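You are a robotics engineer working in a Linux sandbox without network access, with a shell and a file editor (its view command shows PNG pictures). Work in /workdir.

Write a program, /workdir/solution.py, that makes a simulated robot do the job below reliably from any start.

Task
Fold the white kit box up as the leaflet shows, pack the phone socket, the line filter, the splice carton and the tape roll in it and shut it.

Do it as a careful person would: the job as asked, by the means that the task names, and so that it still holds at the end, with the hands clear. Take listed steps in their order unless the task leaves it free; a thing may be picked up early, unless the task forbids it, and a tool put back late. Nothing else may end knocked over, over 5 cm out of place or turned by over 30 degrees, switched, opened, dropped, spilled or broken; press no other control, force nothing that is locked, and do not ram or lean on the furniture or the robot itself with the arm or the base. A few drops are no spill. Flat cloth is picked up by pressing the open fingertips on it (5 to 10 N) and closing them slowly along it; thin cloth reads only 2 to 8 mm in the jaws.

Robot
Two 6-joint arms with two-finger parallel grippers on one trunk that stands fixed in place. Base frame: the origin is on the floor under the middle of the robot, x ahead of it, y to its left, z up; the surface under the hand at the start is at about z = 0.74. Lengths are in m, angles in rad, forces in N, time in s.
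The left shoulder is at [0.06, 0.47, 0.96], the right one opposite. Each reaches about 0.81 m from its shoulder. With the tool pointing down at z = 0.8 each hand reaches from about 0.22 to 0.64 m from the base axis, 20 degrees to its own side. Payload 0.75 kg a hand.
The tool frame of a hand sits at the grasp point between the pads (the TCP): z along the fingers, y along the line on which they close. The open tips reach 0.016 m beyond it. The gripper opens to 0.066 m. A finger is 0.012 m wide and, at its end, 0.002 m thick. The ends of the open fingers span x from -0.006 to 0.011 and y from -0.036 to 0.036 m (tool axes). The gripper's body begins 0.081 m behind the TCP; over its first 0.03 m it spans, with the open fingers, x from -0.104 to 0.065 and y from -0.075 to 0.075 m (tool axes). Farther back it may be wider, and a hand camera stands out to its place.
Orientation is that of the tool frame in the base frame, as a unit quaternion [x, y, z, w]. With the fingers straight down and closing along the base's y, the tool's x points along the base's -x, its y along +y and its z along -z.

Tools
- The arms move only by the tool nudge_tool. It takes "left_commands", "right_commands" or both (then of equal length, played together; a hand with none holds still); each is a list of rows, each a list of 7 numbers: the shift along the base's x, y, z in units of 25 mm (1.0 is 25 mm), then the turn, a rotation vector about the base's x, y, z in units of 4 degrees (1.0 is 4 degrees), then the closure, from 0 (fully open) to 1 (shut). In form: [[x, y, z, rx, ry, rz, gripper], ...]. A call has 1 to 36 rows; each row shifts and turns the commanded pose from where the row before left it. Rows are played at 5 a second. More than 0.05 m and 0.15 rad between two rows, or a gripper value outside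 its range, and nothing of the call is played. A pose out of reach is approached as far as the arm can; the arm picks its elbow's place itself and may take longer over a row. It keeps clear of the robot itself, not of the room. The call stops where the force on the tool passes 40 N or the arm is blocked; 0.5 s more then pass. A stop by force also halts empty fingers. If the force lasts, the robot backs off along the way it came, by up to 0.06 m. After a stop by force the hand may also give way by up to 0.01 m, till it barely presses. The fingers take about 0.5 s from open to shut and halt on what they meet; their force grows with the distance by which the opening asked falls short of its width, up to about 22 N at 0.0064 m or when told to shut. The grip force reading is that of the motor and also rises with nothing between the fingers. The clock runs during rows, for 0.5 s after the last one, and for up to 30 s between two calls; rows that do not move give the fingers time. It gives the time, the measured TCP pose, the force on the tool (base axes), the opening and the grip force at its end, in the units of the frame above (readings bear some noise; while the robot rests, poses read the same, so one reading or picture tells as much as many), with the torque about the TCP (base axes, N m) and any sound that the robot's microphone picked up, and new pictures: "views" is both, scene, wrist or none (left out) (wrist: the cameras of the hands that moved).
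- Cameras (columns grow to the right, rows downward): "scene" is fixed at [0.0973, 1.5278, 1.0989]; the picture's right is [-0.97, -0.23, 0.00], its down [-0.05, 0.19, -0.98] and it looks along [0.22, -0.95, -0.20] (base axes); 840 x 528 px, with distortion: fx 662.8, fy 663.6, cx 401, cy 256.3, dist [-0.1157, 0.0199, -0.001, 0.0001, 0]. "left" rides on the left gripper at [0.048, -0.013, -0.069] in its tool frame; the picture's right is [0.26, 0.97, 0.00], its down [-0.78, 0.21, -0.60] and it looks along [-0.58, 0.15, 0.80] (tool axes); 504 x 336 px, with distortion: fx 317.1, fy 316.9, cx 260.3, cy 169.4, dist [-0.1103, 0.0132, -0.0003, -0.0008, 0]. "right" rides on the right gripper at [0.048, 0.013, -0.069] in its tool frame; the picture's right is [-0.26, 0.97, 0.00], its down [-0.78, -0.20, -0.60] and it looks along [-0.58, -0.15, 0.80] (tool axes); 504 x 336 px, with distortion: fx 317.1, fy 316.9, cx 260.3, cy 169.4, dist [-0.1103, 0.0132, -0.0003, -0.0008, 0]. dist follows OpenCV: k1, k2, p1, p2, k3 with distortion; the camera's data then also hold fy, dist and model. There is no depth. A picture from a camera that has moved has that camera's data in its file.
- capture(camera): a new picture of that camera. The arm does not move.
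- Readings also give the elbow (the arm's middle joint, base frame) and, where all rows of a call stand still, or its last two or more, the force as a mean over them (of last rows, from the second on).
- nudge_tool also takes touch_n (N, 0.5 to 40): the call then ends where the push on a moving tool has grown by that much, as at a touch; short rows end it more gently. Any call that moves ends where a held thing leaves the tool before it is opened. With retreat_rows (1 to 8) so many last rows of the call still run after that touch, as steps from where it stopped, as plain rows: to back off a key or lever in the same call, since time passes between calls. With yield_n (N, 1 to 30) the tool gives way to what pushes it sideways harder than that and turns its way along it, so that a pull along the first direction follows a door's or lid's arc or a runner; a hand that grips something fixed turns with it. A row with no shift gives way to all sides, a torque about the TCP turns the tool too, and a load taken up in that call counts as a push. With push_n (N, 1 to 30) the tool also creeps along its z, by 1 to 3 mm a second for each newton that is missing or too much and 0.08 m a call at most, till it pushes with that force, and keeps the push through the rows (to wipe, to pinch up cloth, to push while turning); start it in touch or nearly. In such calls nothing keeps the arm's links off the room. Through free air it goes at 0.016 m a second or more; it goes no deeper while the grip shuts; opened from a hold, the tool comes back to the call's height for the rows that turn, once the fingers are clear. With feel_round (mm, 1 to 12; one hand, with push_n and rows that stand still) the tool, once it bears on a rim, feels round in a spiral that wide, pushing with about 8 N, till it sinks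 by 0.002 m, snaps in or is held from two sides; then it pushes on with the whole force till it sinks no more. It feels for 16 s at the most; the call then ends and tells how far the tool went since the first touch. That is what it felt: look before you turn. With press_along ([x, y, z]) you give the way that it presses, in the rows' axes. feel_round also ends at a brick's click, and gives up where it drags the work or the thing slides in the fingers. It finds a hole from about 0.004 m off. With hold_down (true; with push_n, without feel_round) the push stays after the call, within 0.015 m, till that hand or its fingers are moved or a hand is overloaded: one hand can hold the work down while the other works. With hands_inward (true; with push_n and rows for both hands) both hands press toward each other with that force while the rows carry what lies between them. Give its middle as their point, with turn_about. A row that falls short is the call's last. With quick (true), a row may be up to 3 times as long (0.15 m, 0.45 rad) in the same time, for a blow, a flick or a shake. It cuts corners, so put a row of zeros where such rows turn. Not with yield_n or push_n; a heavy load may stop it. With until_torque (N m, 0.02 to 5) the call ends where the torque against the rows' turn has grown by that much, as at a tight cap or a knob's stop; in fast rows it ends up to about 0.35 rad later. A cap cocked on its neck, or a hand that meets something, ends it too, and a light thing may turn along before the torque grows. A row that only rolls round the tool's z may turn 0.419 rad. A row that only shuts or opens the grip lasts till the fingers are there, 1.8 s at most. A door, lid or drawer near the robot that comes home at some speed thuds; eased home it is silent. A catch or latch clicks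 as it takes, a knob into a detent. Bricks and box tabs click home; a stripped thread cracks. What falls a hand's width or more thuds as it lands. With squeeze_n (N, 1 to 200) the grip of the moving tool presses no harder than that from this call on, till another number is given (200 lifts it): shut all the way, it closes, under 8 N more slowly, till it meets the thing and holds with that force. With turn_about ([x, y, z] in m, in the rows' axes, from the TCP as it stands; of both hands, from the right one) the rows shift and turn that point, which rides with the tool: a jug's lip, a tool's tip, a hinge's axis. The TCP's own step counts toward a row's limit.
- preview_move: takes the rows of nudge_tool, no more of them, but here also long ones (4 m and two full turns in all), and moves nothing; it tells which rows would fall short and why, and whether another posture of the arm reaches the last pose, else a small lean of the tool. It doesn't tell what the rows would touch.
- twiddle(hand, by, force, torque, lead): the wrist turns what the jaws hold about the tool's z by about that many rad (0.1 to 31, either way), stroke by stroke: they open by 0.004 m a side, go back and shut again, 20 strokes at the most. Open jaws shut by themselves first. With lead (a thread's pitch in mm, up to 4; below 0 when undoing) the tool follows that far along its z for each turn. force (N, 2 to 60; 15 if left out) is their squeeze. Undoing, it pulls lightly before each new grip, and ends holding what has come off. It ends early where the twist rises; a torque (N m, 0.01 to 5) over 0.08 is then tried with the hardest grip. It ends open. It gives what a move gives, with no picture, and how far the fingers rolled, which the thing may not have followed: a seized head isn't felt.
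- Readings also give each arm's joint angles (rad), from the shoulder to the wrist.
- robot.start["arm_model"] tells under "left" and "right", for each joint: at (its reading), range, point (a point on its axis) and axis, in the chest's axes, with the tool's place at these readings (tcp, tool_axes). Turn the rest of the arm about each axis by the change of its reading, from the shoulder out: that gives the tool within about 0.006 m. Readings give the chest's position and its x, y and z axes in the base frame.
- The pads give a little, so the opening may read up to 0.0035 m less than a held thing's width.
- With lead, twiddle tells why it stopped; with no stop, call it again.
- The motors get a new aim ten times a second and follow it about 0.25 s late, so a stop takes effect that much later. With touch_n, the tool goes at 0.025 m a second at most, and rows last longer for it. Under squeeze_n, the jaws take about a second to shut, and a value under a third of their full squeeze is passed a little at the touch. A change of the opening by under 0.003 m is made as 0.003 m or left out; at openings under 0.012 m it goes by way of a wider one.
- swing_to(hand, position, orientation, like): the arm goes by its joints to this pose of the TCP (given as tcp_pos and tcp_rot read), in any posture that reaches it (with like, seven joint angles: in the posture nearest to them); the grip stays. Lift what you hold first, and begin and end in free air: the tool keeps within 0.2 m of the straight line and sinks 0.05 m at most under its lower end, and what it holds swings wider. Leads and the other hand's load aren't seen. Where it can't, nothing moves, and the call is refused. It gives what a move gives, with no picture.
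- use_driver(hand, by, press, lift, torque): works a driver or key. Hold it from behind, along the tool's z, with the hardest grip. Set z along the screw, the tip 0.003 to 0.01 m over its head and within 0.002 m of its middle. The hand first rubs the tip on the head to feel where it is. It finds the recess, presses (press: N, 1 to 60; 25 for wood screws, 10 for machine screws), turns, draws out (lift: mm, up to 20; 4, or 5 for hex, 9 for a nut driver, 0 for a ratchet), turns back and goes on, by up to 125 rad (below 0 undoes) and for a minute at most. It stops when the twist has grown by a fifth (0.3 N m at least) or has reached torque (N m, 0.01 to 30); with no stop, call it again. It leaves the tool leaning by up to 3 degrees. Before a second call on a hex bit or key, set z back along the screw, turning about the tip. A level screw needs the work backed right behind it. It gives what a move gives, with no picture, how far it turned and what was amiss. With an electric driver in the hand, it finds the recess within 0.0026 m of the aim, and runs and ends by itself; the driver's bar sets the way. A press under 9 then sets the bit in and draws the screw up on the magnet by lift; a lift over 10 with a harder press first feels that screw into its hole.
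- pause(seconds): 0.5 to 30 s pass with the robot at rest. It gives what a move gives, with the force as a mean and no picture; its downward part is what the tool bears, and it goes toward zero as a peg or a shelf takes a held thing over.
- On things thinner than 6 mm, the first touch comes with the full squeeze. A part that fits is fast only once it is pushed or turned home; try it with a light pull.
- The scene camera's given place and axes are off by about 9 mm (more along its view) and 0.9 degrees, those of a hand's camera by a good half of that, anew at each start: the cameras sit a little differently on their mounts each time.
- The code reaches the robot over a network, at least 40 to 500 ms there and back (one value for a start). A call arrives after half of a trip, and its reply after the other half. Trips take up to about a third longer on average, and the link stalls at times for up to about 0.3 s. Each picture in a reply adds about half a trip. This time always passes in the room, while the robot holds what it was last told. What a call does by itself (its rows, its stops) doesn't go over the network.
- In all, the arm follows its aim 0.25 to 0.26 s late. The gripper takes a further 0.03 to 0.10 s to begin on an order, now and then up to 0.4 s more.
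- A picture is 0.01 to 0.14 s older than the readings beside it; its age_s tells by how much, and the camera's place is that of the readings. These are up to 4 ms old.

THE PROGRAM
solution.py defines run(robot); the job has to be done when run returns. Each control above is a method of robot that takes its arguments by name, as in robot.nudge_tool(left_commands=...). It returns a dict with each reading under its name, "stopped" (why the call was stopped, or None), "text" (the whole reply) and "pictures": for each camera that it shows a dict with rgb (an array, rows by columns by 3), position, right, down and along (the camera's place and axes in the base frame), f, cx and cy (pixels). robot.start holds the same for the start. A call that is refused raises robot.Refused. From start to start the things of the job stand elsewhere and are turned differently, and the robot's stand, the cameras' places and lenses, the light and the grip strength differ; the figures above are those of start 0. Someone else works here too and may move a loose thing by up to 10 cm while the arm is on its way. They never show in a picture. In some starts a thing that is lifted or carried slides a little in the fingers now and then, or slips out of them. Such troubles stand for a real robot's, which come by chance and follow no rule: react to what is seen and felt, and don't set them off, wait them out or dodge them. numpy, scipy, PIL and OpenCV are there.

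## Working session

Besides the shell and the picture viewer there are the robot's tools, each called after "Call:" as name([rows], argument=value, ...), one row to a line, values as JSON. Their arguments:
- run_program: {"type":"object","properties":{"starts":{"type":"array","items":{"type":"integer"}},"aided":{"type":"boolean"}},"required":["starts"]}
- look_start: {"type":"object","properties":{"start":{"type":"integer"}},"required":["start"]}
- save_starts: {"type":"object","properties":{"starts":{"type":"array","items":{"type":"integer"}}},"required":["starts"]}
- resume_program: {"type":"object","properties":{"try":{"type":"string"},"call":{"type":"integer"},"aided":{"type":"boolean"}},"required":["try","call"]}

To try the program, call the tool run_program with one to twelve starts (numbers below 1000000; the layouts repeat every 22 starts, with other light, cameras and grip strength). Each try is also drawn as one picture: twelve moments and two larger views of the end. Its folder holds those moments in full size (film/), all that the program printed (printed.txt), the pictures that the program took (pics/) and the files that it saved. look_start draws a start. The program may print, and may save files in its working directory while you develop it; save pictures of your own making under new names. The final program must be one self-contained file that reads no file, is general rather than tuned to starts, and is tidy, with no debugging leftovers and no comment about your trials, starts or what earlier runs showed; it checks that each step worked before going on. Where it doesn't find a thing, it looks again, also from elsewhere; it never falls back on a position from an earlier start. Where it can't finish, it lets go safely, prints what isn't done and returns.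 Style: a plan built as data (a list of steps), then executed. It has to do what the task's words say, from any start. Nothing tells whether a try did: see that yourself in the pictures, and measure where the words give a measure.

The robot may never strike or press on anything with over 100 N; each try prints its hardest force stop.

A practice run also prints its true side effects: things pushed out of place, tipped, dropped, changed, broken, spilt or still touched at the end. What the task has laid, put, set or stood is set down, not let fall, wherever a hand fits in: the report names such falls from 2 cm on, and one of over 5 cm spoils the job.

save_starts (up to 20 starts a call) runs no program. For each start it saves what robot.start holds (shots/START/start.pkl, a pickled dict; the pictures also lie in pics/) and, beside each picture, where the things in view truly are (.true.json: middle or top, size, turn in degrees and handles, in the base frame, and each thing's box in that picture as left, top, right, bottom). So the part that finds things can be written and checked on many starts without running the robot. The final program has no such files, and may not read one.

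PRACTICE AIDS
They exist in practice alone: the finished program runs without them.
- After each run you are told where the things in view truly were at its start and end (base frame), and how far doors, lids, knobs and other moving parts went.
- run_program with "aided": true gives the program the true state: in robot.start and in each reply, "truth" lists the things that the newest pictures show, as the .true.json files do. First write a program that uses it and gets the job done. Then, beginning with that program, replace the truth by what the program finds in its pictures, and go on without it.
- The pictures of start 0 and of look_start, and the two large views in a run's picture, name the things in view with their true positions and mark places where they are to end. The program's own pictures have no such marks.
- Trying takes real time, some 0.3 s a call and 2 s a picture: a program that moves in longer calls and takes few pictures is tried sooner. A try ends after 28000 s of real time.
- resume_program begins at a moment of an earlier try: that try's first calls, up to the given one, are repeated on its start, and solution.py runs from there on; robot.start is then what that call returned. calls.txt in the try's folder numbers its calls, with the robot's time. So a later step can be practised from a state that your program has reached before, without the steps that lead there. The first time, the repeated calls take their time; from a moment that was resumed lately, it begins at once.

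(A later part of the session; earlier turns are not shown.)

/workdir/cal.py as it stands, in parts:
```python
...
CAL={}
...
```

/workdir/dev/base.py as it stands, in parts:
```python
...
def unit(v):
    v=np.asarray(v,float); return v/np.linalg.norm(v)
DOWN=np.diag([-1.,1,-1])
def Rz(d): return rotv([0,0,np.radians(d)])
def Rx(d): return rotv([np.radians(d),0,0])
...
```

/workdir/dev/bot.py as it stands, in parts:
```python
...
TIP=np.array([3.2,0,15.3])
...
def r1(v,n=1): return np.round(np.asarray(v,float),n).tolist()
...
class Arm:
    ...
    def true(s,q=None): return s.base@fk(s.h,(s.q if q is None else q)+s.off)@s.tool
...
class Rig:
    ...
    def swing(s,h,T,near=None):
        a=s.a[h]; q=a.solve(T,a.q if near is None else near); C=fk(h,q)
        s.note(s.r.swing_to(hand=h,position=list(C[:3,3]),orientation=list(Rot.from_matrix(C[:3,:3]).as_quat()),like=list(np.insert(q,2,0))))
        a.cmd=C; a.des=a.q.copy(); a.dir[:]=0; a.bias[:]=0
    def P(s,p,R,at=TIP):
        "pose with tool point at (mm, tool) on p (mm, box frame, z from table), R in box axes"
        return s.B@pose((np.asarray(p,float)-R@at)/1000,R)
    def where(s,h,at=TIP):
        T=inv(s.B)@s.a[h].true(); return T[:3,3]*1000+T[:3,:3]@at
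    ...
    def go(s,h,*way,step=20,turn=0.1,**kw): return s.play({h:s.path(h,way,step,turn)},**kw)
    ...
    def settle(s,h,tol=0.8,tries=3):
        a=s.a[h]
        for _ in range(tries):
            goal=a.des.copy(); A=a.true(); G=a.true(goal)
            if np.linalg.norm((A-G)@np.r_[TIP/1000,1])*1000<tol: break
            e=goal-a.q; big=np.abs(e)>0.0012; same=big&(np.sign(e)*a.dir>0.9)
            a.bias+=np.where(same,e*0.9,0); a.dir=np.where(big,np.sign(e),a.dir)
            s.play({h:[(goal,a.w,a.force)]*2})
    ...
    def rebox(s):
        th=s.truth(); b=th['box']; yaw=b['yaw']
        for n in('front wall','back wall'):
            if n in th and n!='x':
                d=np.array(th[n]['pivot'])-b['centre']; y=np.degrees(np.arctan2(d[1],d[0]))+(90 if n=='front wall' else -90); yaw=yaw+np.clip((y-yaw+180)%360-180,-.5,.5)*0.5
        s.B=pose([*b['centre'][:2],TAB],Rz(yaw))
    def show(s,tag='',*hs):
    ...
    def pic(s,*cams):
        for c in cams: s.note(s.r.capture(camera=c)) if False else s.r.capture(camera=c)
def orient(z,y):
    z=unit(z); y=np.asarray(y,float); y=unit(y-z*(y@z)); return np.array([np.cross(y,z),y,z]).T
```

```bash
cd /workdir && cat dev/cal.py dev/e3.py b.sh last.sh mont.py && cat vis0.py vis1.py
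```

```text
CAL={20: {'left': [[-0.02371, 0.0017, 0.00175, 0.0799, 0.00571, 0.03718], [-0.00597, -0.00106, 0.00028, 0.00503, -0.01142, -0.00841], [0.00548, -0.00397, 0.0021, -0.00728, -0.00245, 0.00202], [0.00023, 0.00013, 0.00114, 0.00024, -0.0006, -1e-05]], 'right': [[0.0069, 0.01666, -0.00064, -0.04583, 0.00366, 0.04915], [-0.00212, -0.00314, 0.00706, 0.0013, 0.00574, 0.00024], [0.01186, 0.00659, -0.0017, 0.00616, -0.01507, 0.00712], [-0.00029, -7e-05, 0.00022, -0.00025, -0.00026, 1e-05]]}, 14: {'left': [[-0.01276, 0.00639, 0.00022, 0.04744, -0.03592, -0.05958], [-0.00408, 0.00311, 0.00292, -0.00377, 0.00051, 0.00151], [-0.0029, -0.00308, 0.00267, -0.00411, -0.00163, 0.00426], [4e-05, 7e-05, 0.00077, 0.00078, -0.00034, 1e-05]], 'right': [[-0.00923, 0.0143, 0.00608, 0.02535, -0.01753, 0.02254], [-0.00803, -0.00091, 0.00633, 0.00016, -0.00312, -0.00444], [0.01154, 0.00391, 0.00061, 0.00643, -0.01507, 0.00237], [-1e-05, -0.00017, 0.00066, -0.00048, -0.00023, 1e-05]]}}
def main(robot):
    g=Rig(robot,CAL[14]); g.rebox(); h='left'
    g.swing('right',g.P([60,-150,120],Rx(35)@Rz(90)@DOWN))
    R0=Rz(-90)@DOWN     # tool y along box +x
    say(R0.round(1))
    g.swing(h,g.P([116,30,80],R0))
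    def inner(w): return TIP+[0,-w/2,0]
    g.go(h,g.P([82,30,10],Ry(2)@R0,inner(66))); g.show('above',h); g.settle(h); g.show('settled',h)
    g.go(h,(g.P([82,30,1],Ry(2)@R0,inner(66)),66,None,4),(None,None,[0,0,-4],2),views='wrist'); g.show('down',h); g.pic('right')
    for w in(63,60):
        g.go(h,(g.P([82,30,1],Ry(2)@R0,inner(w)),w,None,2),squeeze_n=4); g.show(f'w{w}',h)
    for th in(5,10,20,30,40,50):
        e=np.array([91+52*np.cos(np.radians(th)),0.8+52*np.sin(np.radians(th))])-[82,1]
        w=np.linalg.norm(e)-3; ph=np.degrees(np.arctan2(e[1],e[0]))
        g.go(h,(g.P([82,30,1],Ry(2-ph)@R0,inner(w+3)),w,None,3)); g.show(f'th{th} w{w:.0f}',h)
        if th in(10,30,50): g.pic('right')
    for w,ph in((50,42),(42,35),(34,25),(25,15),(15,5),(9,0)):
        g.go(h,(g.P([82,30,1],Ry(2-ph)@R0,inner(w)),w,None,3)); g.show(f'w{w} ph{ph}',h)
        if w in(42,25,9): g.pic('right')
    g.go(h,(g.P([82,30,3],R0,inner(66)),66,[0,0,0],4)); g.show('open',h)
    g.go(h,g.P([82,30,80],R0,inner(66))); g.show('up',h); g.pic('right')
    for i in range(3): g.note(robot.pause(seconds=3)); g.show('wait')
cat dev/base.py dev/bot.py dev/cal.py "$@" > solution.py; python3 -m py_compile solution.py
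# usage: last.sh [cam] [cols] [scale] : print out.txt of newest run, montage of its pictures
d=$(ls -dt runs/* | head -1); echo $d; date +%T; cat $d/out.txt; tail -5 $d/printed.txt
python3 - <<P
from mont import *
import glob
f=sorted(x for x in glob.glob('$d/pics/*${1}.png') if '/000_' not in x)
if f: mont([cv2.resize(cv2.imread(x),(504,336)) for x in f],'v/a.png',${2:-4},${3:-0.8},[x.split('/')[-1] for x in f])
P
import sys,cv2,numpy as np
def mont(files,out,cols=3,scale=1.0,labels=None):
    ims=[cv2.imread(f) if isinstance(f,str) else f for f in files]
    h,w=ims[0].shape[:2]
    w2,h2=int(w*scale),int(h*scale)
    rows=(len(ims)+cols-1)//cols
    M=np.zeros((rows*h2,cols*w2,3),np.uint8)
    for i,im in enumerate(ims):
        im=cv2.resize(im,(w2,h2),interpolation=cv2.INTER_AREA if scale<1 else cv2.INTER_CUBIC)
        l=labels[i] if labels else (files[i].split('/')[-1] if isinstance(files[i],str) else str(i))
        cv2.putText(im,str(l),(4,14),cv2.FONT_HERSHEY_SIMPLEX,0.45,(0,255,255),1)
        M[i//cols*h2:(i//cols+1)*h2,i%cols*w2:(i%cols+1)*w2]=im
    cv2.imwrite(out,M)
if __name__=='__main__':
    mont(sys.argv[4:],sys.argv[1],int(sys.argv[2]),float(sys.argv[3]))
exec(open('dev/base.py').read())
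import cv2
np.set_printoptions(precision=2,suppress=True,linewidth=200)
def camT(p):
    R=np.array([p['right'],p['down'],p['along']]).T
    U,_,V=np.linalg.svd(R); return pose(p['position'],U@V)
def proj(p,T,X):
    c=(X-T[:3,3])@T[:3,:3]; z=np.maximum(c[:,2],1e-3); x=c[:,0]/z; y=c[:,1]/z; k=p['dist']; r2=np.minimum(x*x+y*y,2.5)
    d=1+k[0]*r2+k[1]*r2*r2
    xd=x*d+2*k[2]*x*y+k[3]*(r2+2*x*x); yd=y*d+k[2]*(r2+2*y*y)+2*k[3]*x*y
    return np.c_[p['f']*xd+p['cx'],p['fy']*yd+p['cy']]
def ortho(p,T,B,s=2,ext=(-170,170,-230,400),z=0.0008):
    xs=np.arange(ext[0],ext[1],1/s); ys=np.arange(ext[2],ext[3],1/s)
    Y,X=np.meshgrid(ys,xs); P=np.c_[X.ravel()/1000,Y.ravel()/1000,np.full(X.size,z)]@B[:3,:3].T+B[:3,3]
    uv=proj(p,T,P).astype(np.float32)
    return cv2.remap(p['rgb'][:,:,::-1],uv[:,0].reshape(X.shape),uv[:,1].reshape(X.shape),cv2.INTER_CUBIC)
exec(open('vis0.py').read())
from scipy.optimize import least_squares
from scipy import ndimage as ndi
HALF=np.array([[0,-202.1],[32.7,-202.1],[35,-204.1],[66.5,-204.1],[68.2,-202.1],[85.5,-202.1],[88.5,-150.8],[92.8,-152.5],[131.2,-152.5],[141.4,-132.6],[141.4,-92.1],[142.9,-90],[142.9,90.5],[141.5,92.1],[141.5,128.4],[131.5,148.4],[92.8,148.4],[89.5,151.2],[100.3,154.4],[113.2,166.8],[123.2,182.2],[132.6,200.5],[132.6,306.2],[88.4,323.8],[88,329],[83,330.5],[71.7,373.4],[0,373.4]],float)
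SLOT=np.array([32.5,68.5,-92.1,-89.1])
def outline(H): return np.r_[H,H[-2:0:-1]*[-1,1]]
def samples(H,S,ds=4):
    O=outline(H); out=[]
    n=len(O)
    for i in range(n):
        a,b=O[i],O[(i+1)%n]; L=np.linalg.norm(b-a)
        if L<7: continue
        d=(b-a)/L; m=max(1,int((L-4)/ds))
        for t in (2+(np.arange(m)+.5)*(L-4)/m): out.append([*(a+d*t),d[1],-d[0],0,i,t/L])
    for s in(1,-1):
        for x in np.arange(S[0]+3,S[1]-2,3): out.append([s*x,(S[2]+S[3])/2,0,1,1,-1,0])
    return np.array(out)
def fingermask(rgb):
    g=cv2.GaussianBlur(rgb,(0,0),1).max(2)
    return cv2.dilate((g<85).astype(np.uint8),np.ones((9,9),np.uint8))>0
def white(rgb):
    f=cv2.GaussianBlur(rgb,(0,0),1).astype(np.float32)+1
    return (f[...,2]/f[...,0]>0.78)&(f.min(2)>80)
def coarse(p,T,B):
    q=dict(p); w=white(p['rgb']); fm=fingermask(p['rgb'])
    q['rgb']=np.dstack([(w&~fm)*255,(~w&~fm)*255,w*0]).astype(np.uint8)
    best=None
    ext=(-260,260,-320,490)
    tm=np.zeros((180,330),np.uint8); cv2.fillPoly(tm,[np.round(((outline(HALF)+[180,240])/2)[:,::-1]*16).astype(np.int32)],1,shift=4)
    t=tm.astype(np.float32)*1.0; ring=cv2.dilate(tm,np.ones((15,15),np.uint8))-tm; t=t-ring
    for a in np.arange(-6,6.1,1.5):
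        B2=B@pose([0,0,0],Rz(a)); o=ortho(q,T,B2,0.5,ext).astype(np.float32)/255
        s=cv2.matchTemplate(o[...,2]-o[...,1],t.astype(np.float32),cv2.TM_CCORR)
        _,m,_,l=cv2.minMaxLoc(s)
        if best is None or m>best[0]: best=(m,B2@pose([(l[1]*2-80)/1000,(l[0]*2-80)/1000,0],np.eye(3)))
    return B@np.linalg.inv(best[1])@T
def measure(p,T,B,Sm,rng,z=0.0):
    X=np.c_[Sm[:,:2]/1000,np.full(len(Sm),z)]@B[:3,:3].T+B[:3,3]; N=np.c_[Sm[:,2:4],np.zeros(len(Sm))]@B[:3,:3].T
    u=proj(p,T,X); d=proj(p,T,X+np.cross([0,0,1],N)*1e-3)-u; nn=proj(p,T,X+N*1e-3)-u
    n=np.c_[d[:,1],-d[:,0]]; n/=np.linalg.norm(n,axis=1)[:,None]+1e-9; n*=np.sign((n*nn).sum(1))[:,None]
    ts=np.arange(-rng-2,rng+2.01,0.5); Q=u[:,None]+n[:,None]*ts[None,:,None]
    if 'blue' not in p: p['blue']=cv2.GaussianBlur(p['rgb'][...,2].astype(np.float32),(0,0),0.7); p['fm']=fingermask(p['rgb']).astype(np.float32)
    v=cv2.remap(p['blue'],Q[...,0].astype(np.float32),Q[...,1].astype(np.float32),cv2.INTER_LINEAR,borderMode=cv2.BORDER_REPLICATE)
    g=np.where(Sm[:,4:5]==0,v[:,:-4]-v[:,4:],0)[:,2:-2]+np.where(Sm[:,4:5]==1,(v[:,:-8]+v[:,8:])/2-v[:,4:-4],0)
    i=np.clip(g.argmax(1),1,g.shape[1]-2); r=np.arange(len(g)); a,b,c=g[r,i-1],g[r,i],g[r,i+1]
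    t=ts[4+i]+0.5*np.clip(0.5*(a-c)/(a-2*b+c-1e-6),-1,1)
    m=u+n*t[:,None]; h,w=p['blue'].shape
    ok=(b>np.where(Sm[:,4]==0,22,12))&(b>=a)&(b>=c)&(m[:,0]>3)&(m[:,0]<w-4)&(m[:,1]>3)&(m[:,1]<h-4)&((X-T[:3,3])@T[:3,2]>0.03)
    ok&=cv2.remap(p['fm'],m[:,:1].astype(np.float32),m[:,1:].astype(np.float32),cv2.INTER_LINEAR)[:,0]==0
    return X[ok],m[ok],n[ok],ok
def dT(x): return pose(x[:3],rotv(x[3:6]))
def fit(p,T,B,Sm,rngs=(14,10,6,4,3,2)):
    T0=T
    for rng in rngs:
        X,m,n,ok=measure(p,T,B,Sm,rng)
        f=lambda x:np.r_[((proj(p,T@dT(x),X)-m)*n).sum(1),x[:3]*20,x[3:]*5]
        s=least_squares(f,np.zeros(6),loss='cauchy',f_scale=rng/4,x_scale=[1e-3]*3+[3e-3]*3); T=T@dT(s.x)
    r=s.fun[:-6]; J=s.jac
    return T,r,np.sqrt(np.diag(np.linalg.inv(J.T@J)))*0.5
def draw(p,T,B,H=None):
    im=cv2.resize(p['rgb'][:,:,::-1],None,fx=2,fy=2,interpolation=cv2.INTER_CUBIC)
    Sm=samples(HALF if H is None else H,SLOT); X=np.c_[Sm[:,:2]/1000,np.zeros(len(Sm))]@B[:3,:3].T+B[:3,3]
    for u in proj(p,T,X):
        if abs(u).max()<2000: cv2.circle(im,(int(u[0]*2+1),int(u[1]*2+1)),1,(0,0,255),-1)
    return im
import json,glob
def truebox(i):
    th={}
    for f in glob.glob(f'shots/{i}/pics/*.true.json'):
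        for t in json.load(open(f))['things']: th[t['name'][14:] if t['name'].startswith('white') else t['name']]=t
    ref={'':(0,0),'back wall':(0,120.6),'front wall':(0,-120.6),'inner wall':(0,-176.9),'left back ear':(-116.6,120.1),'right back ear':(116.6,120.1),'left front ear':(-116.7,-121.5),'right front ear':(116.7,-121.5),'left side':(-117.1,0),'right side':(117.1,0),'lid':(0,237.7),'left lid wing':(-108.5,241.4),'wall top':(0,-149.1)}
    a=np.array([ref[k] for k in ref if k in th])/1000; b=np.array([th[k]['centre'][:2] for k in ref if k in th])
    A=(a-a.mean(0))@[1,1j]; Bc=(b-b.mean(0))@[1,1j]; y=np.degrees(np.angle((Bc*A.conj()).sum())); R=Rz(y)
    return pose([*(b.mean(0)-R[:2,:2]@a.mean(0)),0.741],R)
REF={'':(0,0),'back wall':(0,120.6),'front wall':(0,-120.6),'inner wall':(0,-176.9),'left back ear':(-116.6,120.1),'right back ear':(116.6,120.1),'left front ear':(-116.7,-121.5),'right front ear':(116.7,-121.5),'left side':(-117.1,0),'right side':(117.1,0),'lid':(0,237.7),'left lid wing':(-108.5,241.4),'right lid wing':(108.5,241.4),'wall top':(0,-149.1)}
def truthbox(things):
    th={t['name'][14:]:t for t in things if t['name'].startswith('white')}
    ks=[k for k in REF if k in th]
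    if len(ks)<3: return None
    a=np.array([REF[k] for k in ks])/1000; b=np.array([th[k]['centre'][:2] for k in ks])
    A=(a-a.mean(0))@[1,1j]; Bc=(b-b.mean(0))@[1,1j]; y=np.degrees(np.angle((Bc*A.conj()).sum())); R=Rz(y)
    return pose([*(b.mean(0)-R[:2,:2]@a.mean(0)),0.741],R)
def tcp(r,h): return pose(r[h+'_tcp_pos'],Rot.from_quat(r[h+'_tcp_rot']).as_matrix())
```

View /workdir/start0/pics/000_scene.png

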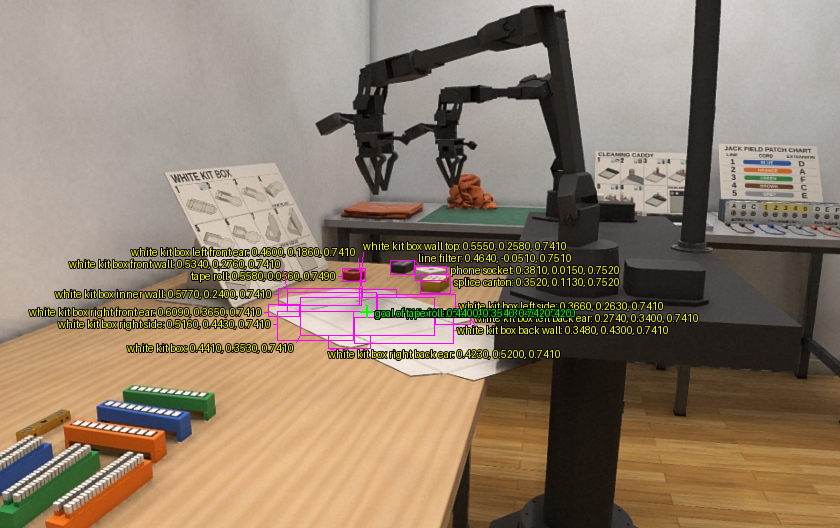

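```bash
cd /workdir && cat runs/006_start14/out.txt; ls runs/006_start14 runs/006_start14/pics; python3 - <<P
import json
for i in range(22):
    import glob
    th={}
    for f in glob.glob(f'shots/{i}/pics/*.true.json'):
        for t in json.load(open(f))['things']: th[t['name']]=t
    b=th.get('white kit box')
    print(i,b['centre'][:2],b['yaw'],[(n[:6],[round(x,2) for x in t['centre'][:2]]) for n,t in th.items() if not n.startswith('white')])
P
```

```text
[[-0.  1.  0.]
 [ 1.  0.  0.]
 [ 0.  0. -1.]]
above t6 l[117.0, 28.5, 11.4] e[2.0, -1.5, 2.5] w66.0 F[-15, 13, 2] g0.1 | box 0,0,1 yaw-0 tilt0 
settled t9 l[115.4, 30.0, 9.6] e[0.4, 0.0, 0.8] w66.0 F[-15, 13, 2] g0.0 | box 0,0,1 yaw-0 tilt0 
down t10 l[117.4, 28.7, -0.6] e[2.4, -1.3, -0.4] w66.0 F[2, -2, 3] g0.1 | box 0,0,1 yaw-0 tilt0 
w63 t12 l[114.0, 30.6, -1.0] e[0.5, 0.6, -0.9] w63.3 F[15, -14, -2] g1.0 | box -1,0,1 yaw-0 tilt0 
w60 t14 l[112.7, 31.8, -1.1] e[0.7, 1.8, -1.0] w60.1 F[14, -12, -2] g0.0 | box -1,1,1 yaw-0 tilt0 
th5 w58 t15 l[111.6, 32.0, 0.8] e[-0.9, 2.0, -1.3] w57.1 F[12, -11, 0] g1.0 | box -2,1,1 yaw-0 tilt0 
th10 w58 t16 l[111.7, 32.0, 3.3] e[-0.5, 2.0, -1.1] w57.0 F[12, -11, 0] g0.0 | box -2,1,1 yaw-0 tilt0 
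th20 w57 t17 l[110.4, 32.3, 7.8] e[-0.8, 2.3, -1.0] w56.8 F[9, -9, -1] g0.0 | box -2,1,1 yaw-0 tilt0 
th30 w57 t18 l[108.5, 32.5, 12.4] e[-0.9, 2.5, -0.5] w56.8 F[8, -9, -2] g0.1 | box -2,1,1 yaw-0 tilt0 
th40 w56 t20 l[106.4, 32.3, 16.5] e[-0.6, 2.3, -0.3] w56.8 F[6, -8, -1] g0.0 | box -2,1,1 yaw-0 tilt0 
th50 w55 t21 l[103.2, 32.0, 19.3] e[-0.7, 2.0, -0.8] w53.6 F[4, -6, -1] g0.0 | box -2,1,1 yaw-0 tilt0 
w50 ph42 t22 l[101.1, 32.6, 17.7] e[-0.1, 2.6, 0.6] w49.8 F[1, 0, 2] g0.1 | box -3,2,1 yaw-0 tilt0 
w42 ph35 t24 l[98.9, 31.4, 12.5] e[-0.7, 1.4, 0.1] w40.7 F[-8, 9, 8] g0.2 | box -3,2,1 yaw-0 tilt0 
w34 ph25 t25 l[98.3, 32.0, 7.9] e[0.7, 2.0, 0.2] w34.7 F[-7, 8, 5] g0.0 | box -3,2,1 yaw-0 tilt0 
w25 ph15 t26 l[95.3, 32.9, 3.6] e[1.2, 2.9, -0.2] w25.0 F[-7, 8, 4] g0.0 | box -3,3,1 yaw-0 tilt0 
w15 ph5 t27 l[91.3, 32.8, 1.0] e[1.8, 2.8, -0.4] w15.4 F[-8, 9, 4] g0.0 | box -3,3,1 yaw-0 tilt0 
w9 ph0 t29 l[88.6, 32.5, 0.4] e[2.1, 2.5, -0.4] w8.7 F[-11, 11, 6] g0.1 | box -2,2,1 yaw-0 tilt0 
open t30 l[115.6, 30.2, 5.6] e[0.6, 0.2, 2.6] w65.6 F[-14, 12, 2] g0.1 | box 22,-2,1 yaw2 tilt0 
up t31 l[114.6, 32.0, 79.1] e[-0.4, 2.0, -0.9] w65.6 F[0, 0, -5] g0.1 | box 22,-2,1 yaw2 tilt0 
wait t35 | box 22,-2,1 yaw2 tilt0 
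wait t39 | box 22,-2,1 yaw2 tilt0 
wait t42 | box 22,-2,1 yaw2 tilt0 
runs/006_start14:
calls.txt
film
film.png
log.pkl
out.txt
pics
printed.txt
solution.py

runs/006_start14/pics:
000_left.json
000_left.png
000_right.json
000_right.png
000_scene.json
000_scene.png
008_left.json
008_left.png
009_right.json
009_right.png
015_right.json
015_right.png
019_right.json
019_right.png
022_right.json
022_right.png
026_right.json
026_right.png
029_right.json
029_right.png
033_right.json
033_right.png
036_right.json
036_right.png
0 [0.441, 0.353] 50.0 [('phone ', [0.38, 0.01]), ('line f', [0.46, -0.05]), ('splice', [0.35, 0.11]), ('tape r', [0.56, 0.06])]
1 [0.35, 0.159] 11.0 [('phone ', [0.46, -0.1]), ('line f', [0.56, -0.01]), ('splice', [0.31, -0.12]), ('tape r', [0.55, -0.15])]
2 [0.411, 0.174] 37.0 [('phone ', [0.33, -0.15]), ('line f', [0.45, -0.1]), ('splice', [0.6, -0.19]), ('tape r', [0.55, -0.1])]
3 [0.48, 0.017] 5.0 [('phone ', [0.36, -0.23]), ('line f', [0.44, -0.24]), ('splice', [0.61, -0.27]), ('tape r', [0.52, -0.2])]
4 [0.393, 0.123] 7.0 [('phone ', [0.3, -0.15]), ('line f', [0.39, -0.16]), ('splice', [0.46, -0.14]), ('tape r', [0.58, -0.14])]
5 [0.453, 0.145] 34.0 [('phone ', [0.32, -0.1]), ('line f', [0.4, -0.13]), ('splice', [0.55, -0.15]), ('tape r', [0.65, -0.08])]
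6 [0.453, 0.129] 18.0 [('phone ', [0.3, -0.13]), ('line f', [0.37, -0.14]), ('splice', [0.46, -0.15]), ('tape r', [0.63, -0.13])]
7 [0.514, 0.222] -15.0 [('phone ', [0.41, -0.06]), ('line f', [0.35, 0.03]), ('splice', [0.51, -0.05]), ('tape r', [0.6, -0.1])]
8 [0.468, 0.29] -3.0 [('phone ', [0.36, -0.01]), ('line f', [0.48, -0.04]), ('splice', [0.38, -0.1]), ('tape r', [0.56, -0.0])]
9 [0.454, 0.086] 3.0 [('phone ', [0.32, -0.18]), ('line f', [0.4, -0.2]), ('splice', [0.52, -0.18]), ('tape r', [0.67, -0.19])]
10 [0.467, 0.276] -24.0 [('phone ', [0.39, -0.07]), ('line f', [0.3, 0.02]), ('splice', [0.58, -0.06]), ('tape r', [0.49, -0.16])]
11 [0.419, 0.178] 7.0 [('phone ', [0.3, -0.09]), ('line f', [0.4, -0.16]), ('splice', [0.62, -0.15]), ('tape r', [0.53, -0.17])]
12 [0.486, 0.17] 23.0 [('phone ', [0.32, -0.12]), ('line f', [0.4, -0.18]), ('splice', [0.42, -0.12]), ('tape r', [0.6, -0.18])]
13 [0.472, 0.229] 21.0 [('phone ', [0.48, -0.04]), ('line f', [0.31, 0.07]), ('splice', [0.31, -0.02]), ('tape r', [0.61, -0.04])]
14 [0.421, 0.092] 6.0 [('phone ', [0.32, -0.23]), ('line f', [0.44, -0.21]), ('splice', [0.55, -0.22]), ('tape r', [0.65, -0.23])]
15 [0.464, 0.047] -17.0 [('phone ', [0.36, -0.19]), ('line f', [0.44, -0.15]), ('splice', [0.53, -0.16]), ('tape r', [0.68, -0.13])]
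16 [0.352, 0.08] 5.0 [('phone ', [0.31, -0.15]), ('line f', [0.62, 0.09]), ('splice', [0.48, -0.12]), ('tape r', [0.66, -0.13])]
17 [0.37, 0.104] -16.0 [('phone ', [0.33, -0.18]), ('line f', [0.65, -0.18]), ('splice', [0.45, -0.13]), ('tape r', [0.52, -0.15])]
18 [0.473, 0.211] 17.0 [('phone ', [0.35, -0.1]), ('line f', [0.44, -0.09]), ('splice', [0.63, -0.18]), ('tape r', [0.54, -0.06])]
19 [0.472, 0.221] -17.0 [('phone ', [0.29, -0.12]), ('line f', [0.34, -0.04]), ('splice', [0.45, -0.09]), ('tape r', [0.64, -0.1])]
20 [0.377, 0.114] 20.0 [('phone ', [0.33, -0.22]), ('line f', [0.62, -0.27]), ('splice', [0.49, -0.26]), ('tape r', [0.58, -0.12])]
21 [0.435, 0.016] -16.0 [('phone ', [0.38, -0.26]), ('line f', [0.63, -0.23]), ('splice', [0.48, -0.28]), ('tape r', [0.64, -0.14])]
```

```bash
cd /workdir && cat > dev/e4.py <<'P'
UPV=np.array([0,0,1.])
def tilt(d,th,sg=1):
    d=unit(d); c,s=np.cos(np.radians(th)),np.sin(np.radians(th))
    return orient(-c*UPV+s*d,sg*(c*d+s*UPV))
def low(w,sg=1): return TIP+[0,-sg*w/2,0]
def main(robot):
    g=Rig(robot,CAL[14]); g.rebox(); h='left'
    g.swing('right',g.P([-100,-130,110],Rx(40)@Rz(90)@DOWN)); g.pic('right','left')
    d=np.array([1.,0,0]); e=np.array([-143,30,0.])
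    first=True
    for th,F in((10,12),(25,12),(45,12),(58,12)):
        g.rebox()
        R=tilt(d,th,1); at=low(66)
        if first: g.swing(h,g.P(e-d*12+[0,0,60],R,at)); first=False
        g.go(h,g.P(e-d*12+[0,0,30],R,at),g.P(e-d*12+[0,0,8],R,at)); g.settle(h)
        g.go(h,(g.P(e-d*12,R,at),66,None,3),(None,None,[0,0,-F],2)); g.show(f'th{th} down {r1(g.where(h,at))}',h)
        g.go(h,(g.P(e+d*6,R,at),66,[F*.7,0,-F],6)); g.show(f' push {r1(g.where(h,at))}',h); g.pic('right')
        g.go(h,(g.P(e+d*12,R,at),66,[0,0,0],3),(g.P(e+d*18+[0,0,6],R,at),66,None,3)); g.show(f' lift {r1(g.where(h,at))}',h)
        g.go(h,(g.P(e+d*24+[0,0,14],R,at),66,None,3)); g.show(f' lift {r1(g.where(h,at))}',h); g.pic('right')
        g.go(h,g.P(e-d*12+[0,0,14],R,at),g.P(e-d*12+[0,0,40],R,at)); g.show(' away',h)
P
sh b.sh dev/e4.py
```

```text
(no output)
```

Call:
run_program(starts=[14], aided=true)

```text
start 14: the program crashed; ended at 24 s after 21 calls; force stops 0; side effects: none; picture: runs/007_start14/film.png
truly, at the start (base frame, m): white kit box middle [0.421, 0.092, 0.741], turned 6.0 degrees; phone socket middle [0.322, -0.235, 0.752], turned -99.0 degrees; white kit box inside top [0.421, 0.093, 0.742], turned 6.0 degrees; line filter middle [0.441, -0.206, 0.751], turned -88.0 degrees; splice carton middle [0.549, -0.219, 0.752], turned -80.0 degrees; tape roll middle [0.652, -0.23, 0.749], turned -173.0 degrees; white kit box inner wall middle [0.44, -0.084, 0.741], turned to -0.0 degrees (shut 90.0, open 0.0); white kit box left side middle [0.304, 0.079, 0.741], turned to 0.0 degrees (shut 90.0, open 0.0); white kit box wall top middle [0.437, -0.057, 0.741], turned to -0.0 degrees (shut 90.0, open 0.0); white kit box left front ear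 middle [0.318, -0.041, 0.741], turned to -0.0 degrees (shut 90.0, open 0.0); white kit box front wall middle [0.434, -0.028, 0.741], turned to -0.0 degrees (shut 90.0, open 0.0); white kit box left back ear middle [0.292, 0.199, 0.741], turned to 0.0 degrees (shut 90.0, open 0.0); white kit box back wall middle [0.408, 0.212, 0.741], turned to -0.0 degrees (shut 90.0, open 0.0); white kit box right front ear middle [0.55, -0.017, 0.741], turned to -0.0 degrees (shut 90.0, open 0.0); white kit box left lid wing middle [0.287, 0.32, 0.741], turned to 0.0 degrees (shut 90.0, open 0.0); white kit box right side middle [0.537, 0.104, 0.741], turned to 0.0 degrees (shut 90.0, open 0.0)
truly, at the end (base frame, m): white kit box middle [0.433, 0.094, 0.741], turned 7.0 degrees; phone socket middle [0.322, -0.235, 0.752], turned -99.0 degrees; white kit box inside top [0.433, 0.095, 0.742], turned 7.0 degrees; line filter middle [0.441, -0.206, 0.751], turned -88.0 degrees; splice carton middle [0.549, -0.219, 0.752], turned -80.0 degrees; tape roll middle [0.652, -0.23, 0.749], turned -173.0 degrees; white kit box left side middle [0.316, 0.079, 0.741], turned to 0.0 degrees (shut 90.0, open 0.0); white kit box left back ear middle [0.302, 0.198, 0.741], turned to 0.0 degrees (shut 90.0, open 0.0); white kit box left front ear middle [0.332, -0.041, 0.741], turned to 0.0 degrees (shut 90.0, open 0.0); white kit box wall top middle [0.451, -0.054, 0.741], turned to -0.0 degrees (shut 90.0, open 0.0); white kit box front wall middle [0.448, -0.026, 0.741], turned to 0.0 degrees (shut 90.0, open 0.0); white kit box inner wall middle [0.455, -0.082, 0.741], turned to -0.0 degrees (shut 90.0, open 0.0); white kit box back wall middle [0.418, 0.214, 0.741], turned to -0.0 degrees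 (shut 90.0, open 0.0); white kit box left lid wing middle [0.295, 0.32, 0.741], turned to 0.0 degrees (shut 90.0, open 0.0); white kit box lid middle [0.403, 0.33, 0.741], turned to 0.0 degrees (shut 90.0, open 0.0); white kit box right front ear middle [0.564, -0.012, 0.741], turned to 0.0 degrees (shut 90.0, open 0.0)
truly, parts that move: white kit box inner wall turns from 90 (shut) to 0 (open) degrees: -0 at the start, -0 to -0 on the way, -0 at the end; white kit box left side turns from 90 (shut) to 0 (open) degrees: 0 at the start, 0 to 0 on the way, 0 at the end; white kit box wall top turns from 90 (shut) to 0 (open) degrees: -0 at the start, -0 to -0 on the way, -0 at the end; white kit box left front ear turns from 90 (shut) to 0 (open) degrees: -0 at the start, -0 to -0 on the way, 0 at the end; white kit box front wall turns from 90 (shut) to 0 (open) degrees: -0 at the start, -0 to -0 on the way, 0 at the end; white kit box left back ear turns from 90 (shut) to 0 (open) degrees: 0 at the start, 0 to 0 on the way, 0 at the end; white kit box back wall turns from 90 (shut) to 0 (open) degrees: -0 at the start, -0 to -0 on the way, -0 at the end; white kit box right front ear turns from 90 (shut) to 0 (open) degrees: -0 at the start, -0 to -0 on the way, 0 at the end
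Traceback (most recent call last):
  File "solution.py", line 70, in run
    try: main(L)
         ~~~~^^^
  File "solution.py", line 234, in main
    g.go(h,g.P(e-d*12+[0,0,30],R,at),g.P(e-d*12+[0,0,8],R,at)); g.settle(h)
    ~~~~^^^^^^^^^^^^^^^^^^^^^^^^^^^^^^^^^^^^^^^^^^^^^^^^^^^^^^
  File "solution.py", line 186, in go
    def go(s,h,*way,step=20,turn=0.1,**kw): return s.play({h:s.path(h,way,step,turn)},**kw)
                                                   ~~~~~~^^^^^^^^^^^^^^^^^^^^^^^^^^^^^^^^^^
  File "solution.py", line 184, in play
    if s.last['stopped'] or 'out of reach' in s.last['text']: raise Unreach(str(x))
                                                              ^^^^^^^^^^^^^^^^^^^^^
<run_path>.Unreach: ["left hand out of reach, approached as far as the arm can: row 4 (row 4: the arm would meet the robot's body; short by 0.003 m and 0.087 rad)"]
```

```bash
cd /workdir && sh last.sh right 3 0.8
```

```text
runs/007_start14
07:35:25
th10 down [-159.1, 37.2, -10.0] t7 l[-126.6, 37.0, -4.6] e[-4.1, 7.0, -10.3] w66.0 F[2, -1, 5] g0.0 | box 0,0,1 yaw-0 tilt0 
 push [-133.8, 35.9, -8.3] t9 l[-101.3, 35.8, -2.7] e[3.2, 5.8, -8.5] w66.0 F[-4, 7, 2] g0.0 | box 8,1,1 yaw1 tilt0 
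 lift [-126.5, 28.5, 5.3] t11 l[-94.0, 28.3, 10.8] e[-1.5, -1.7, -0.9] w66.0 F[0, 0, -4] g0.0 | box 12,1,1 yaw1 tilt0 
 lift [-119.0, 27.7, 13.9] t12 l[-86.5, 27.7, 19.6] e[0.0, -2.3, -0.1] w66.0 F[0, 0, -6] g0.2 | box 12,1,1 yaw1 tilt0 
 away t14 l[-123.6, 27.9, 46.3] e[-1.1, -2.1, 0.6] w66.0 F[0, 1, -5] g0.0 | box 12,1,1 yaw1 tilt0 
th25 down [-160.1, 36.5, -13.2] t17 l[-129.9, 36.4, 0.3] e[-4.8, 6.4, -13.6] w66.0 F[0, 1, 3] g0.0 | box 0,0,1 yaw-0 tilt0 
 push [-145.2, 36.0, -10.7] t18 l[-115.2, 35.3, 2.9] e[-8.1, 5.3, -11.1] w66.0 F[-9, 11, 8] g0.2 | box 0,0,1 yaw-0 tilt0 
 lift [-145.3, 34.9, -9.5] t20 l[-115.0, 33.6, 3.7] e[-19.9, 3.6, -16.2] w66.0 F[-9, 1, -16] g0.1 | box 0,0,1 yaw-0 tilt0 
 lift [-145.7, 33.4, -4.2] t21 l[-115.3, 31.9, 8.7] e[-26.3, 1.9, -19.2] w66.0 F[-11, 3, -16] g0.2 | box 0,0,1 yaw-0 tilt0 
 away t23 l[-125.1, 30.3, 53.0] e[0.0, 0.3, -1.0] w66.0 F[1, 0, -4] g0.0 | box 0,0,1 yaw-0 tilt0 
   ! ["left hand out of reach, approached as far as the arm can: row 4 (row 4: the arm would meet the robot's body; short by 0.003 m and 0.087 rad)"]
                                                   ~~~~~~^^^^^^^^^^^^^^^^^^^^^^^^^^^^^^^^^^
  File "solution.py", line 184, in play
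    if s.last['stopped'] or 'out of reach' in s.last['text']: raise Unreach(str(x))
                                                              ^^^^^^^^^^^^^^^^^^^^^
<run_path>.Unreach: ["left hand out of reach, approached as far as the arm can: row 4 (row 4: the arm would meet the robot's body; short by 0.003 m and 0.087 rad)"]
```

View /workdir/v/a.png

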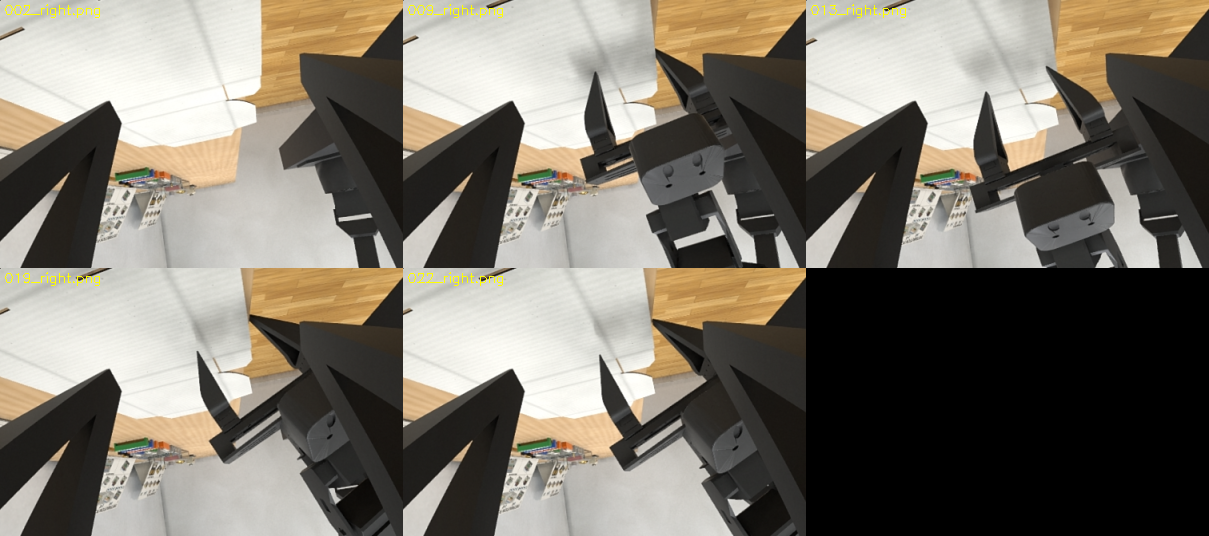

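```bash
cd /workdir && cat > dev/e4.py <<'P'
UPV=np.array([0,0,1.])
def tilt(d,th,sg=1):
    d=unit(d); c,s=np.cos(np.radians(th)),np.sin(np.radians(th))
    return orient(-c*UPV+s*d,sg*(c*d+s*UPV))
def low(w,sg=1): return TIP+[0,-sg*w/2,0]
def main(robot):
    g=Rig(robot,CAL[14]); g.rebox(); h='right'
    g.swing('left',g.P([-10,-20,110],Rx(-30)@Rz(-90)@DOWN)); g.pic('right','left')
    h='left'
    d=np.array([0,-1.,0]); e=np.array([30,373.4,0.]); sg=-1
    g.swing('right',g.P([60,-100,110],Rx(55)@Rz(-90)@DOWN))
    first=True
    for th,F in((5,12),(25,12),(45,12),(58,12)):
        g.pic('scene'); g.rebox()
        R=tilt(d,th,sg); at=low(66,sg)
        if first: g.swing(h,g.P(e-d*12+[0,0,60],R,at)); first=False
        g.go(h,g.P(e-d*12+[0,0,30],R,at),g.P(e-d*12+[0,0,8],R,at)); g.settle(h)
        g.go(h,(g.P(e-d*12,R,at),66,None,3),(None,None,[0,0,-F],2)); g.show(f'th{th} down {r1(g.where(h,at))}',h)
        g.go(h,(g.P(e+d*6,R,at),66,d*F*.7+[0,0,-F],6),views='wrist'); g.show(f' push {r1(g.where(h,at))}',h)
        g.go(h,(g.P(e+d*12,R,at),66,[0,0,0],3),(g.P(e+d*18+[0,0,6],R,at),66,None,3)); g.show(f' lift {r1(g.where(h,at))}',h)
        g.go(h,(g.P(e+d*24+[0,0,14],R,at),66,None,3),views='wrist'); g.show(f' lift {r1(g.where(h,at))}',h)
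        g.go(h,g.P(e-d*12+[0,0,14],R,at),g.P(e-d*12+[0,0,40],R,at),views='wrist'); g.show(' away',h)
P
sh b.sh dev/e4.py
```

```text
(no output)
```

Call:
run_program(starts=[14], aided=true)

```text
start 14: the program ran to its end; ended at 56 s after 45 calls; force stops 0; side effects: none; picture: runs/008_start14/film.png
truly, at the start (base frame, m): white kit box middle [0.421, 0.092, 0.741], turned 6.0 degrees; phone socket middle [0.322, -0.235, 0.752], turned -99.0 degrees; white kit box inside top [0.421, 0.093, 0.742], turned 6.0 degrees; line filter middle [0.441, -0.206, 0.751], turned -88.0 degrees; splice carton middle [0.549, -0.219, 0.752], turned -80.0 degrees; tape roll middle [0.652, -0.23, 0.749], turned -173.0 degrees; white kit box inner wall middle [0.44, -0.084, 0.741], turned to -0.0 degrees (shut 90.0, open 0.0); white kit box left side middle [0.304, 0.079, 0.741], turned to 0.0 degrees (shut 90.0, open 0.0); white kit box wall top middle [0.437, -0.057, 0.741], turned to -0.0 degrees (shut 90.0, open 0.0); white kit box left front ear middle [0.318, -0.041, 0.741], turned to -0.0 degrees (shut 90.0, open 0.0); white kit box front wall middle [0.434, -0.028, 0.741], turned to -0.0 degrees (shut 90.0, open 0.0); white kit box left back ear middle [0.292, 0.199, 0.741], turned to 0.0 degrees (shut 90.0, open 0.0); white kit box back wall middle [0.408, 0.212, 0.741], turned to -0.0 degrees (shut 90.0, open 0.0); white kit box right front ear middle [0.55, -0.017, 0.741], turned to -0.0 degrees (shut 90.0, open 0.0); white kit box left lid wing middle [0.287, 0.32, 0.741], turned to 0.0 degrees (shut 90.0, open 0.0); white kit box right side middle [0.537, 0.104, 0.741], turned to 0.0 degrees (shut 90.0, open 0.0)
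truly, at the end (base frame, m): white kit box middle [0.421, 0.047, 0.741], turned 5.0 degrees; phone socket middle [0.322, -0.235, 0.752], turned -99.0 degrees; white kit box inside top [0.421, 0.048, 0.742], turned 5.0 degrees; line filter middle [0.441, -0.206, 0.751], turned -88.0 degrees; splice carton middle [0.549, -0.219, 0.752], turned -80.0 degrees; tape roll middle [0.652, -0.23, 0.749], turned -173.0 degrees; white kit box lid flap middle [0.389, 0.396, 0.741], turned to -0.0 degrees (shut 90.0, open 0.0); white kit box right front ear middle [0.548, -0.063, 0.741], turned to 0.0 degrees (shut 90.0, open 0.0); white kit box front wall middle [0.432, -0.073, 0.741], turned to -0.0 degrees (shut 90.0, open 0.0); white kit box right side middle [0.538, 0.058, 0.741], turned to 0.0 degrees (shut 90.0, open 0.0); white kit box wall top middle [0.435, -0.101, 0.741], turned to 0.0 degrees (shut 90.0, open 0.0); white kit box inner wall middle [0.437, -0.129, 0.741], turned to 0.0 degrees (shut 90.0, open 0.0); white kit box lid middle [0.399, 0.284, 0.741], turned to 0.0 degrees (shut 90.0, open 0.0); white kit box right lid wing middle [0.507, 0.298, 0.741], turned to 0.0 degrees (shut 90.0, open 0.0); white kit box left front ear middle [0.316, -0.084, 0.741], turned to 0.0 degrees (shut 90.0, open 0.0); white kit box left side middle [0.304, 0.037, 0.741], turned to -0.0 degrees (shut 90.0, open 0.0)
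truly, parts that move: white kit box inner wall turns from 90 (shut) to 0 (open) degrees: -0 at the start, -0 to -0 on the way, 0 at the end; white kit box left side turns from 90 (shut) to 0 (open) degrees: 0 at the start, 0 to 0 on the way, -0 at the end; white kit box wall top turns from 90 (shut) to 0 (open) degrees: -0 at the start, -0 to -0 on the way, 0 at the end; white kit box left front ear turns from 90 (shut) to 0 (open) degrees: -0 at the start, -0 to -0 on the way, 0 at the end; white kit box front wall turns from 90 (shut) to 0 (open) degrees: -0 at the start, -0 to -0 on the way, -0 at the end; white kit box left back ear turns from 90 (shut) to 0 (open) degrees: 0 at the start, 0 to 0 on the way, 0 at the end; white kit box back wall turns from 90 (shut) to 0 (open) degrees: -0 at the start, -0 to -0 on the way, -0 at the end; white kit box right front ear turns from 90 (shut) to 0 (open) degrees: -0 at the start, -0 to -0 on the way, 0 at the end
```

```bash
cd /workdir && sh last.sh left 4 0.7
```

```text
runs/008_start14
07:37:43
th5 down [32.1, 385.2, -1.1] t12 l[32.1, 352.3, 1.7] e[2.1, -0.2, -1.1] w66.0 F[-2, 1, 17] g0.0 | box 0,0,1 yaw-0 tilt0 
 push [32.4, 384.9, -1.0] t14 l[33.8, 352.1, 1.7] e[3.8, 17.5, -1.2] w66.0 F[-4, 12, 14] g0.1 | box 0,0,1 yaw-0 tilt0 
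 lift [31.6, 356.8, 6.7] t16 l[31.7, 323.9, 9.7] e[1.7, 1.4, 0.8] w66.0 F[0, 0, -6] g0.0 | box -1,-13,1 yaw-0 tilt0 
 lift [32.7, 349.9, 15.4] t17 l[32.9, 317.1, 18.3] e[2.9, 0.5, 1.5] w66.0 F[3, 0, -6] g0.0 | box -1,-13,1 yaw-0 tilt0 
 away t18 l[32.0, 354.1, 42.9] e[2.0, 1.6, -0.0] w66.0 F[-1, 0, -6] g0.0 | box -1,-13,1 yaw-0 tilt0 
th25 down [28.5, 386.6, -0.7] t25 l[28.5, 356.6, 13.2] e[-1.5, 1.1, -0.8] w64.8 F[-1, 2, 21] g0.0 | box -0,-0,1 yaw-0 tilt0 
 push [29.0, 386.0, -0.1] t26 l[30.2, 356.0, 13.6] e[0.2, 18.5, -0.3] w66.0 F[-5, 14, 19] g0.1 | box -0,-0,1 yaw-0 tilt0 
 lift [26.2, 356.3, 5.7] t28 l[26.1, 326.4, 19.7] e[-3.9, 0.9, -0.2] w66.0 F[2, 0, -7] g0.2 | box -0,-12,1 yaw-1 tilt0 
 lift [26.0, 350.8, 13.9] t29 l[26.0, 321.0, 27.9] e[-4.0, 1.5, -0.1] w66.0 F[0, 1, -6] g0.1 | box -0,-12,1 yaw-1 tilt0 
 away t31 l[30.5, 356.0, 54.3] e[0.5, 0.5, 0.4] w66.0 F[-1, 0, -5] g0.1 | box -0,-12,1 yaw-1 tilt0 
th45 down [31.2, 386.6, -0.7] t37 l[31.2, 363.1, 22.5] e[1.2, 1.1, -0.8] w63.7 F[-6, 1, 21] g0.0 | box 0,-0,1 yaw0 tilt0 
 push [31.4, 386.2, 0.0] t39 l[32.3, 362.5, 22.9] e[2.3, 18.4, -0.4] w65.6 F[1, 13, 12] g0.0 | box 0,-0,1 yaw0 tilt0 
 lift [28.7, 356.3, 4.3] t41 l[28.6, 332.9, 27.6] e[-1.4, 0.9, -1.8] w66.0 F[6, 1, -6] g0.1 | box -2,-12,1 yaw0 tilt0 
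 lift [29.6, 350.4, 12.3] t42 l[29.5, 327.0, 35.5] e[-0.5, 0.9, -1.8] w66.0 F[7, 1, -6] g0.0 | box -2,-12,1 yaw0 tilt0 
 away t43 l[29.1, 361.8, 64.8] e[-0.9, -0.3, 1.5] w66.0 F[7, 2, -5] g0.1 | box -2,-12,1 yaw0 tilt0 
th58 down [29.6, 387.2, -0.9] t50 l[29.6, 369.5, 27.0] e[-0.4, 1.6, -1.0] w62.9 F[-5, 4, 23] g0.0 | box -0,0,1 yaw-0 tilt0 
 push [31.1, 384.9, 0.4] t52 l[31.5, 366.7, 27.9] e[1.5, 16.8, -0.0] w65.2 F[-2, 13, 13] g0.1 | box -0,0,1 yaw-0 tilt0 
 lift [30.9, 357.4, 5.6] t53 l[30.8, 339.8, 33.5] e[0.8, 1.9, -0.5] w66.0 F[6, 1, -6] g0.1 | box -1,-8,1 yaw-0 tilt0 
 lift [30.1, 350.3, 12.8] t54 l[30.1, 332.8, 40.8] e[0.1, 0.9, -1.2] w66.0 F[6, 2, -7] g0.1 | box -1,-8,1 yaw-0 tilt0 
 away t56 l[29.6, 369.1, 67.9] e[-0.4, 1.2, -0.1] w66.0 F[6, 1, -7] g0.0 | box -1,-8,1 yaw-0 tilt0 
```

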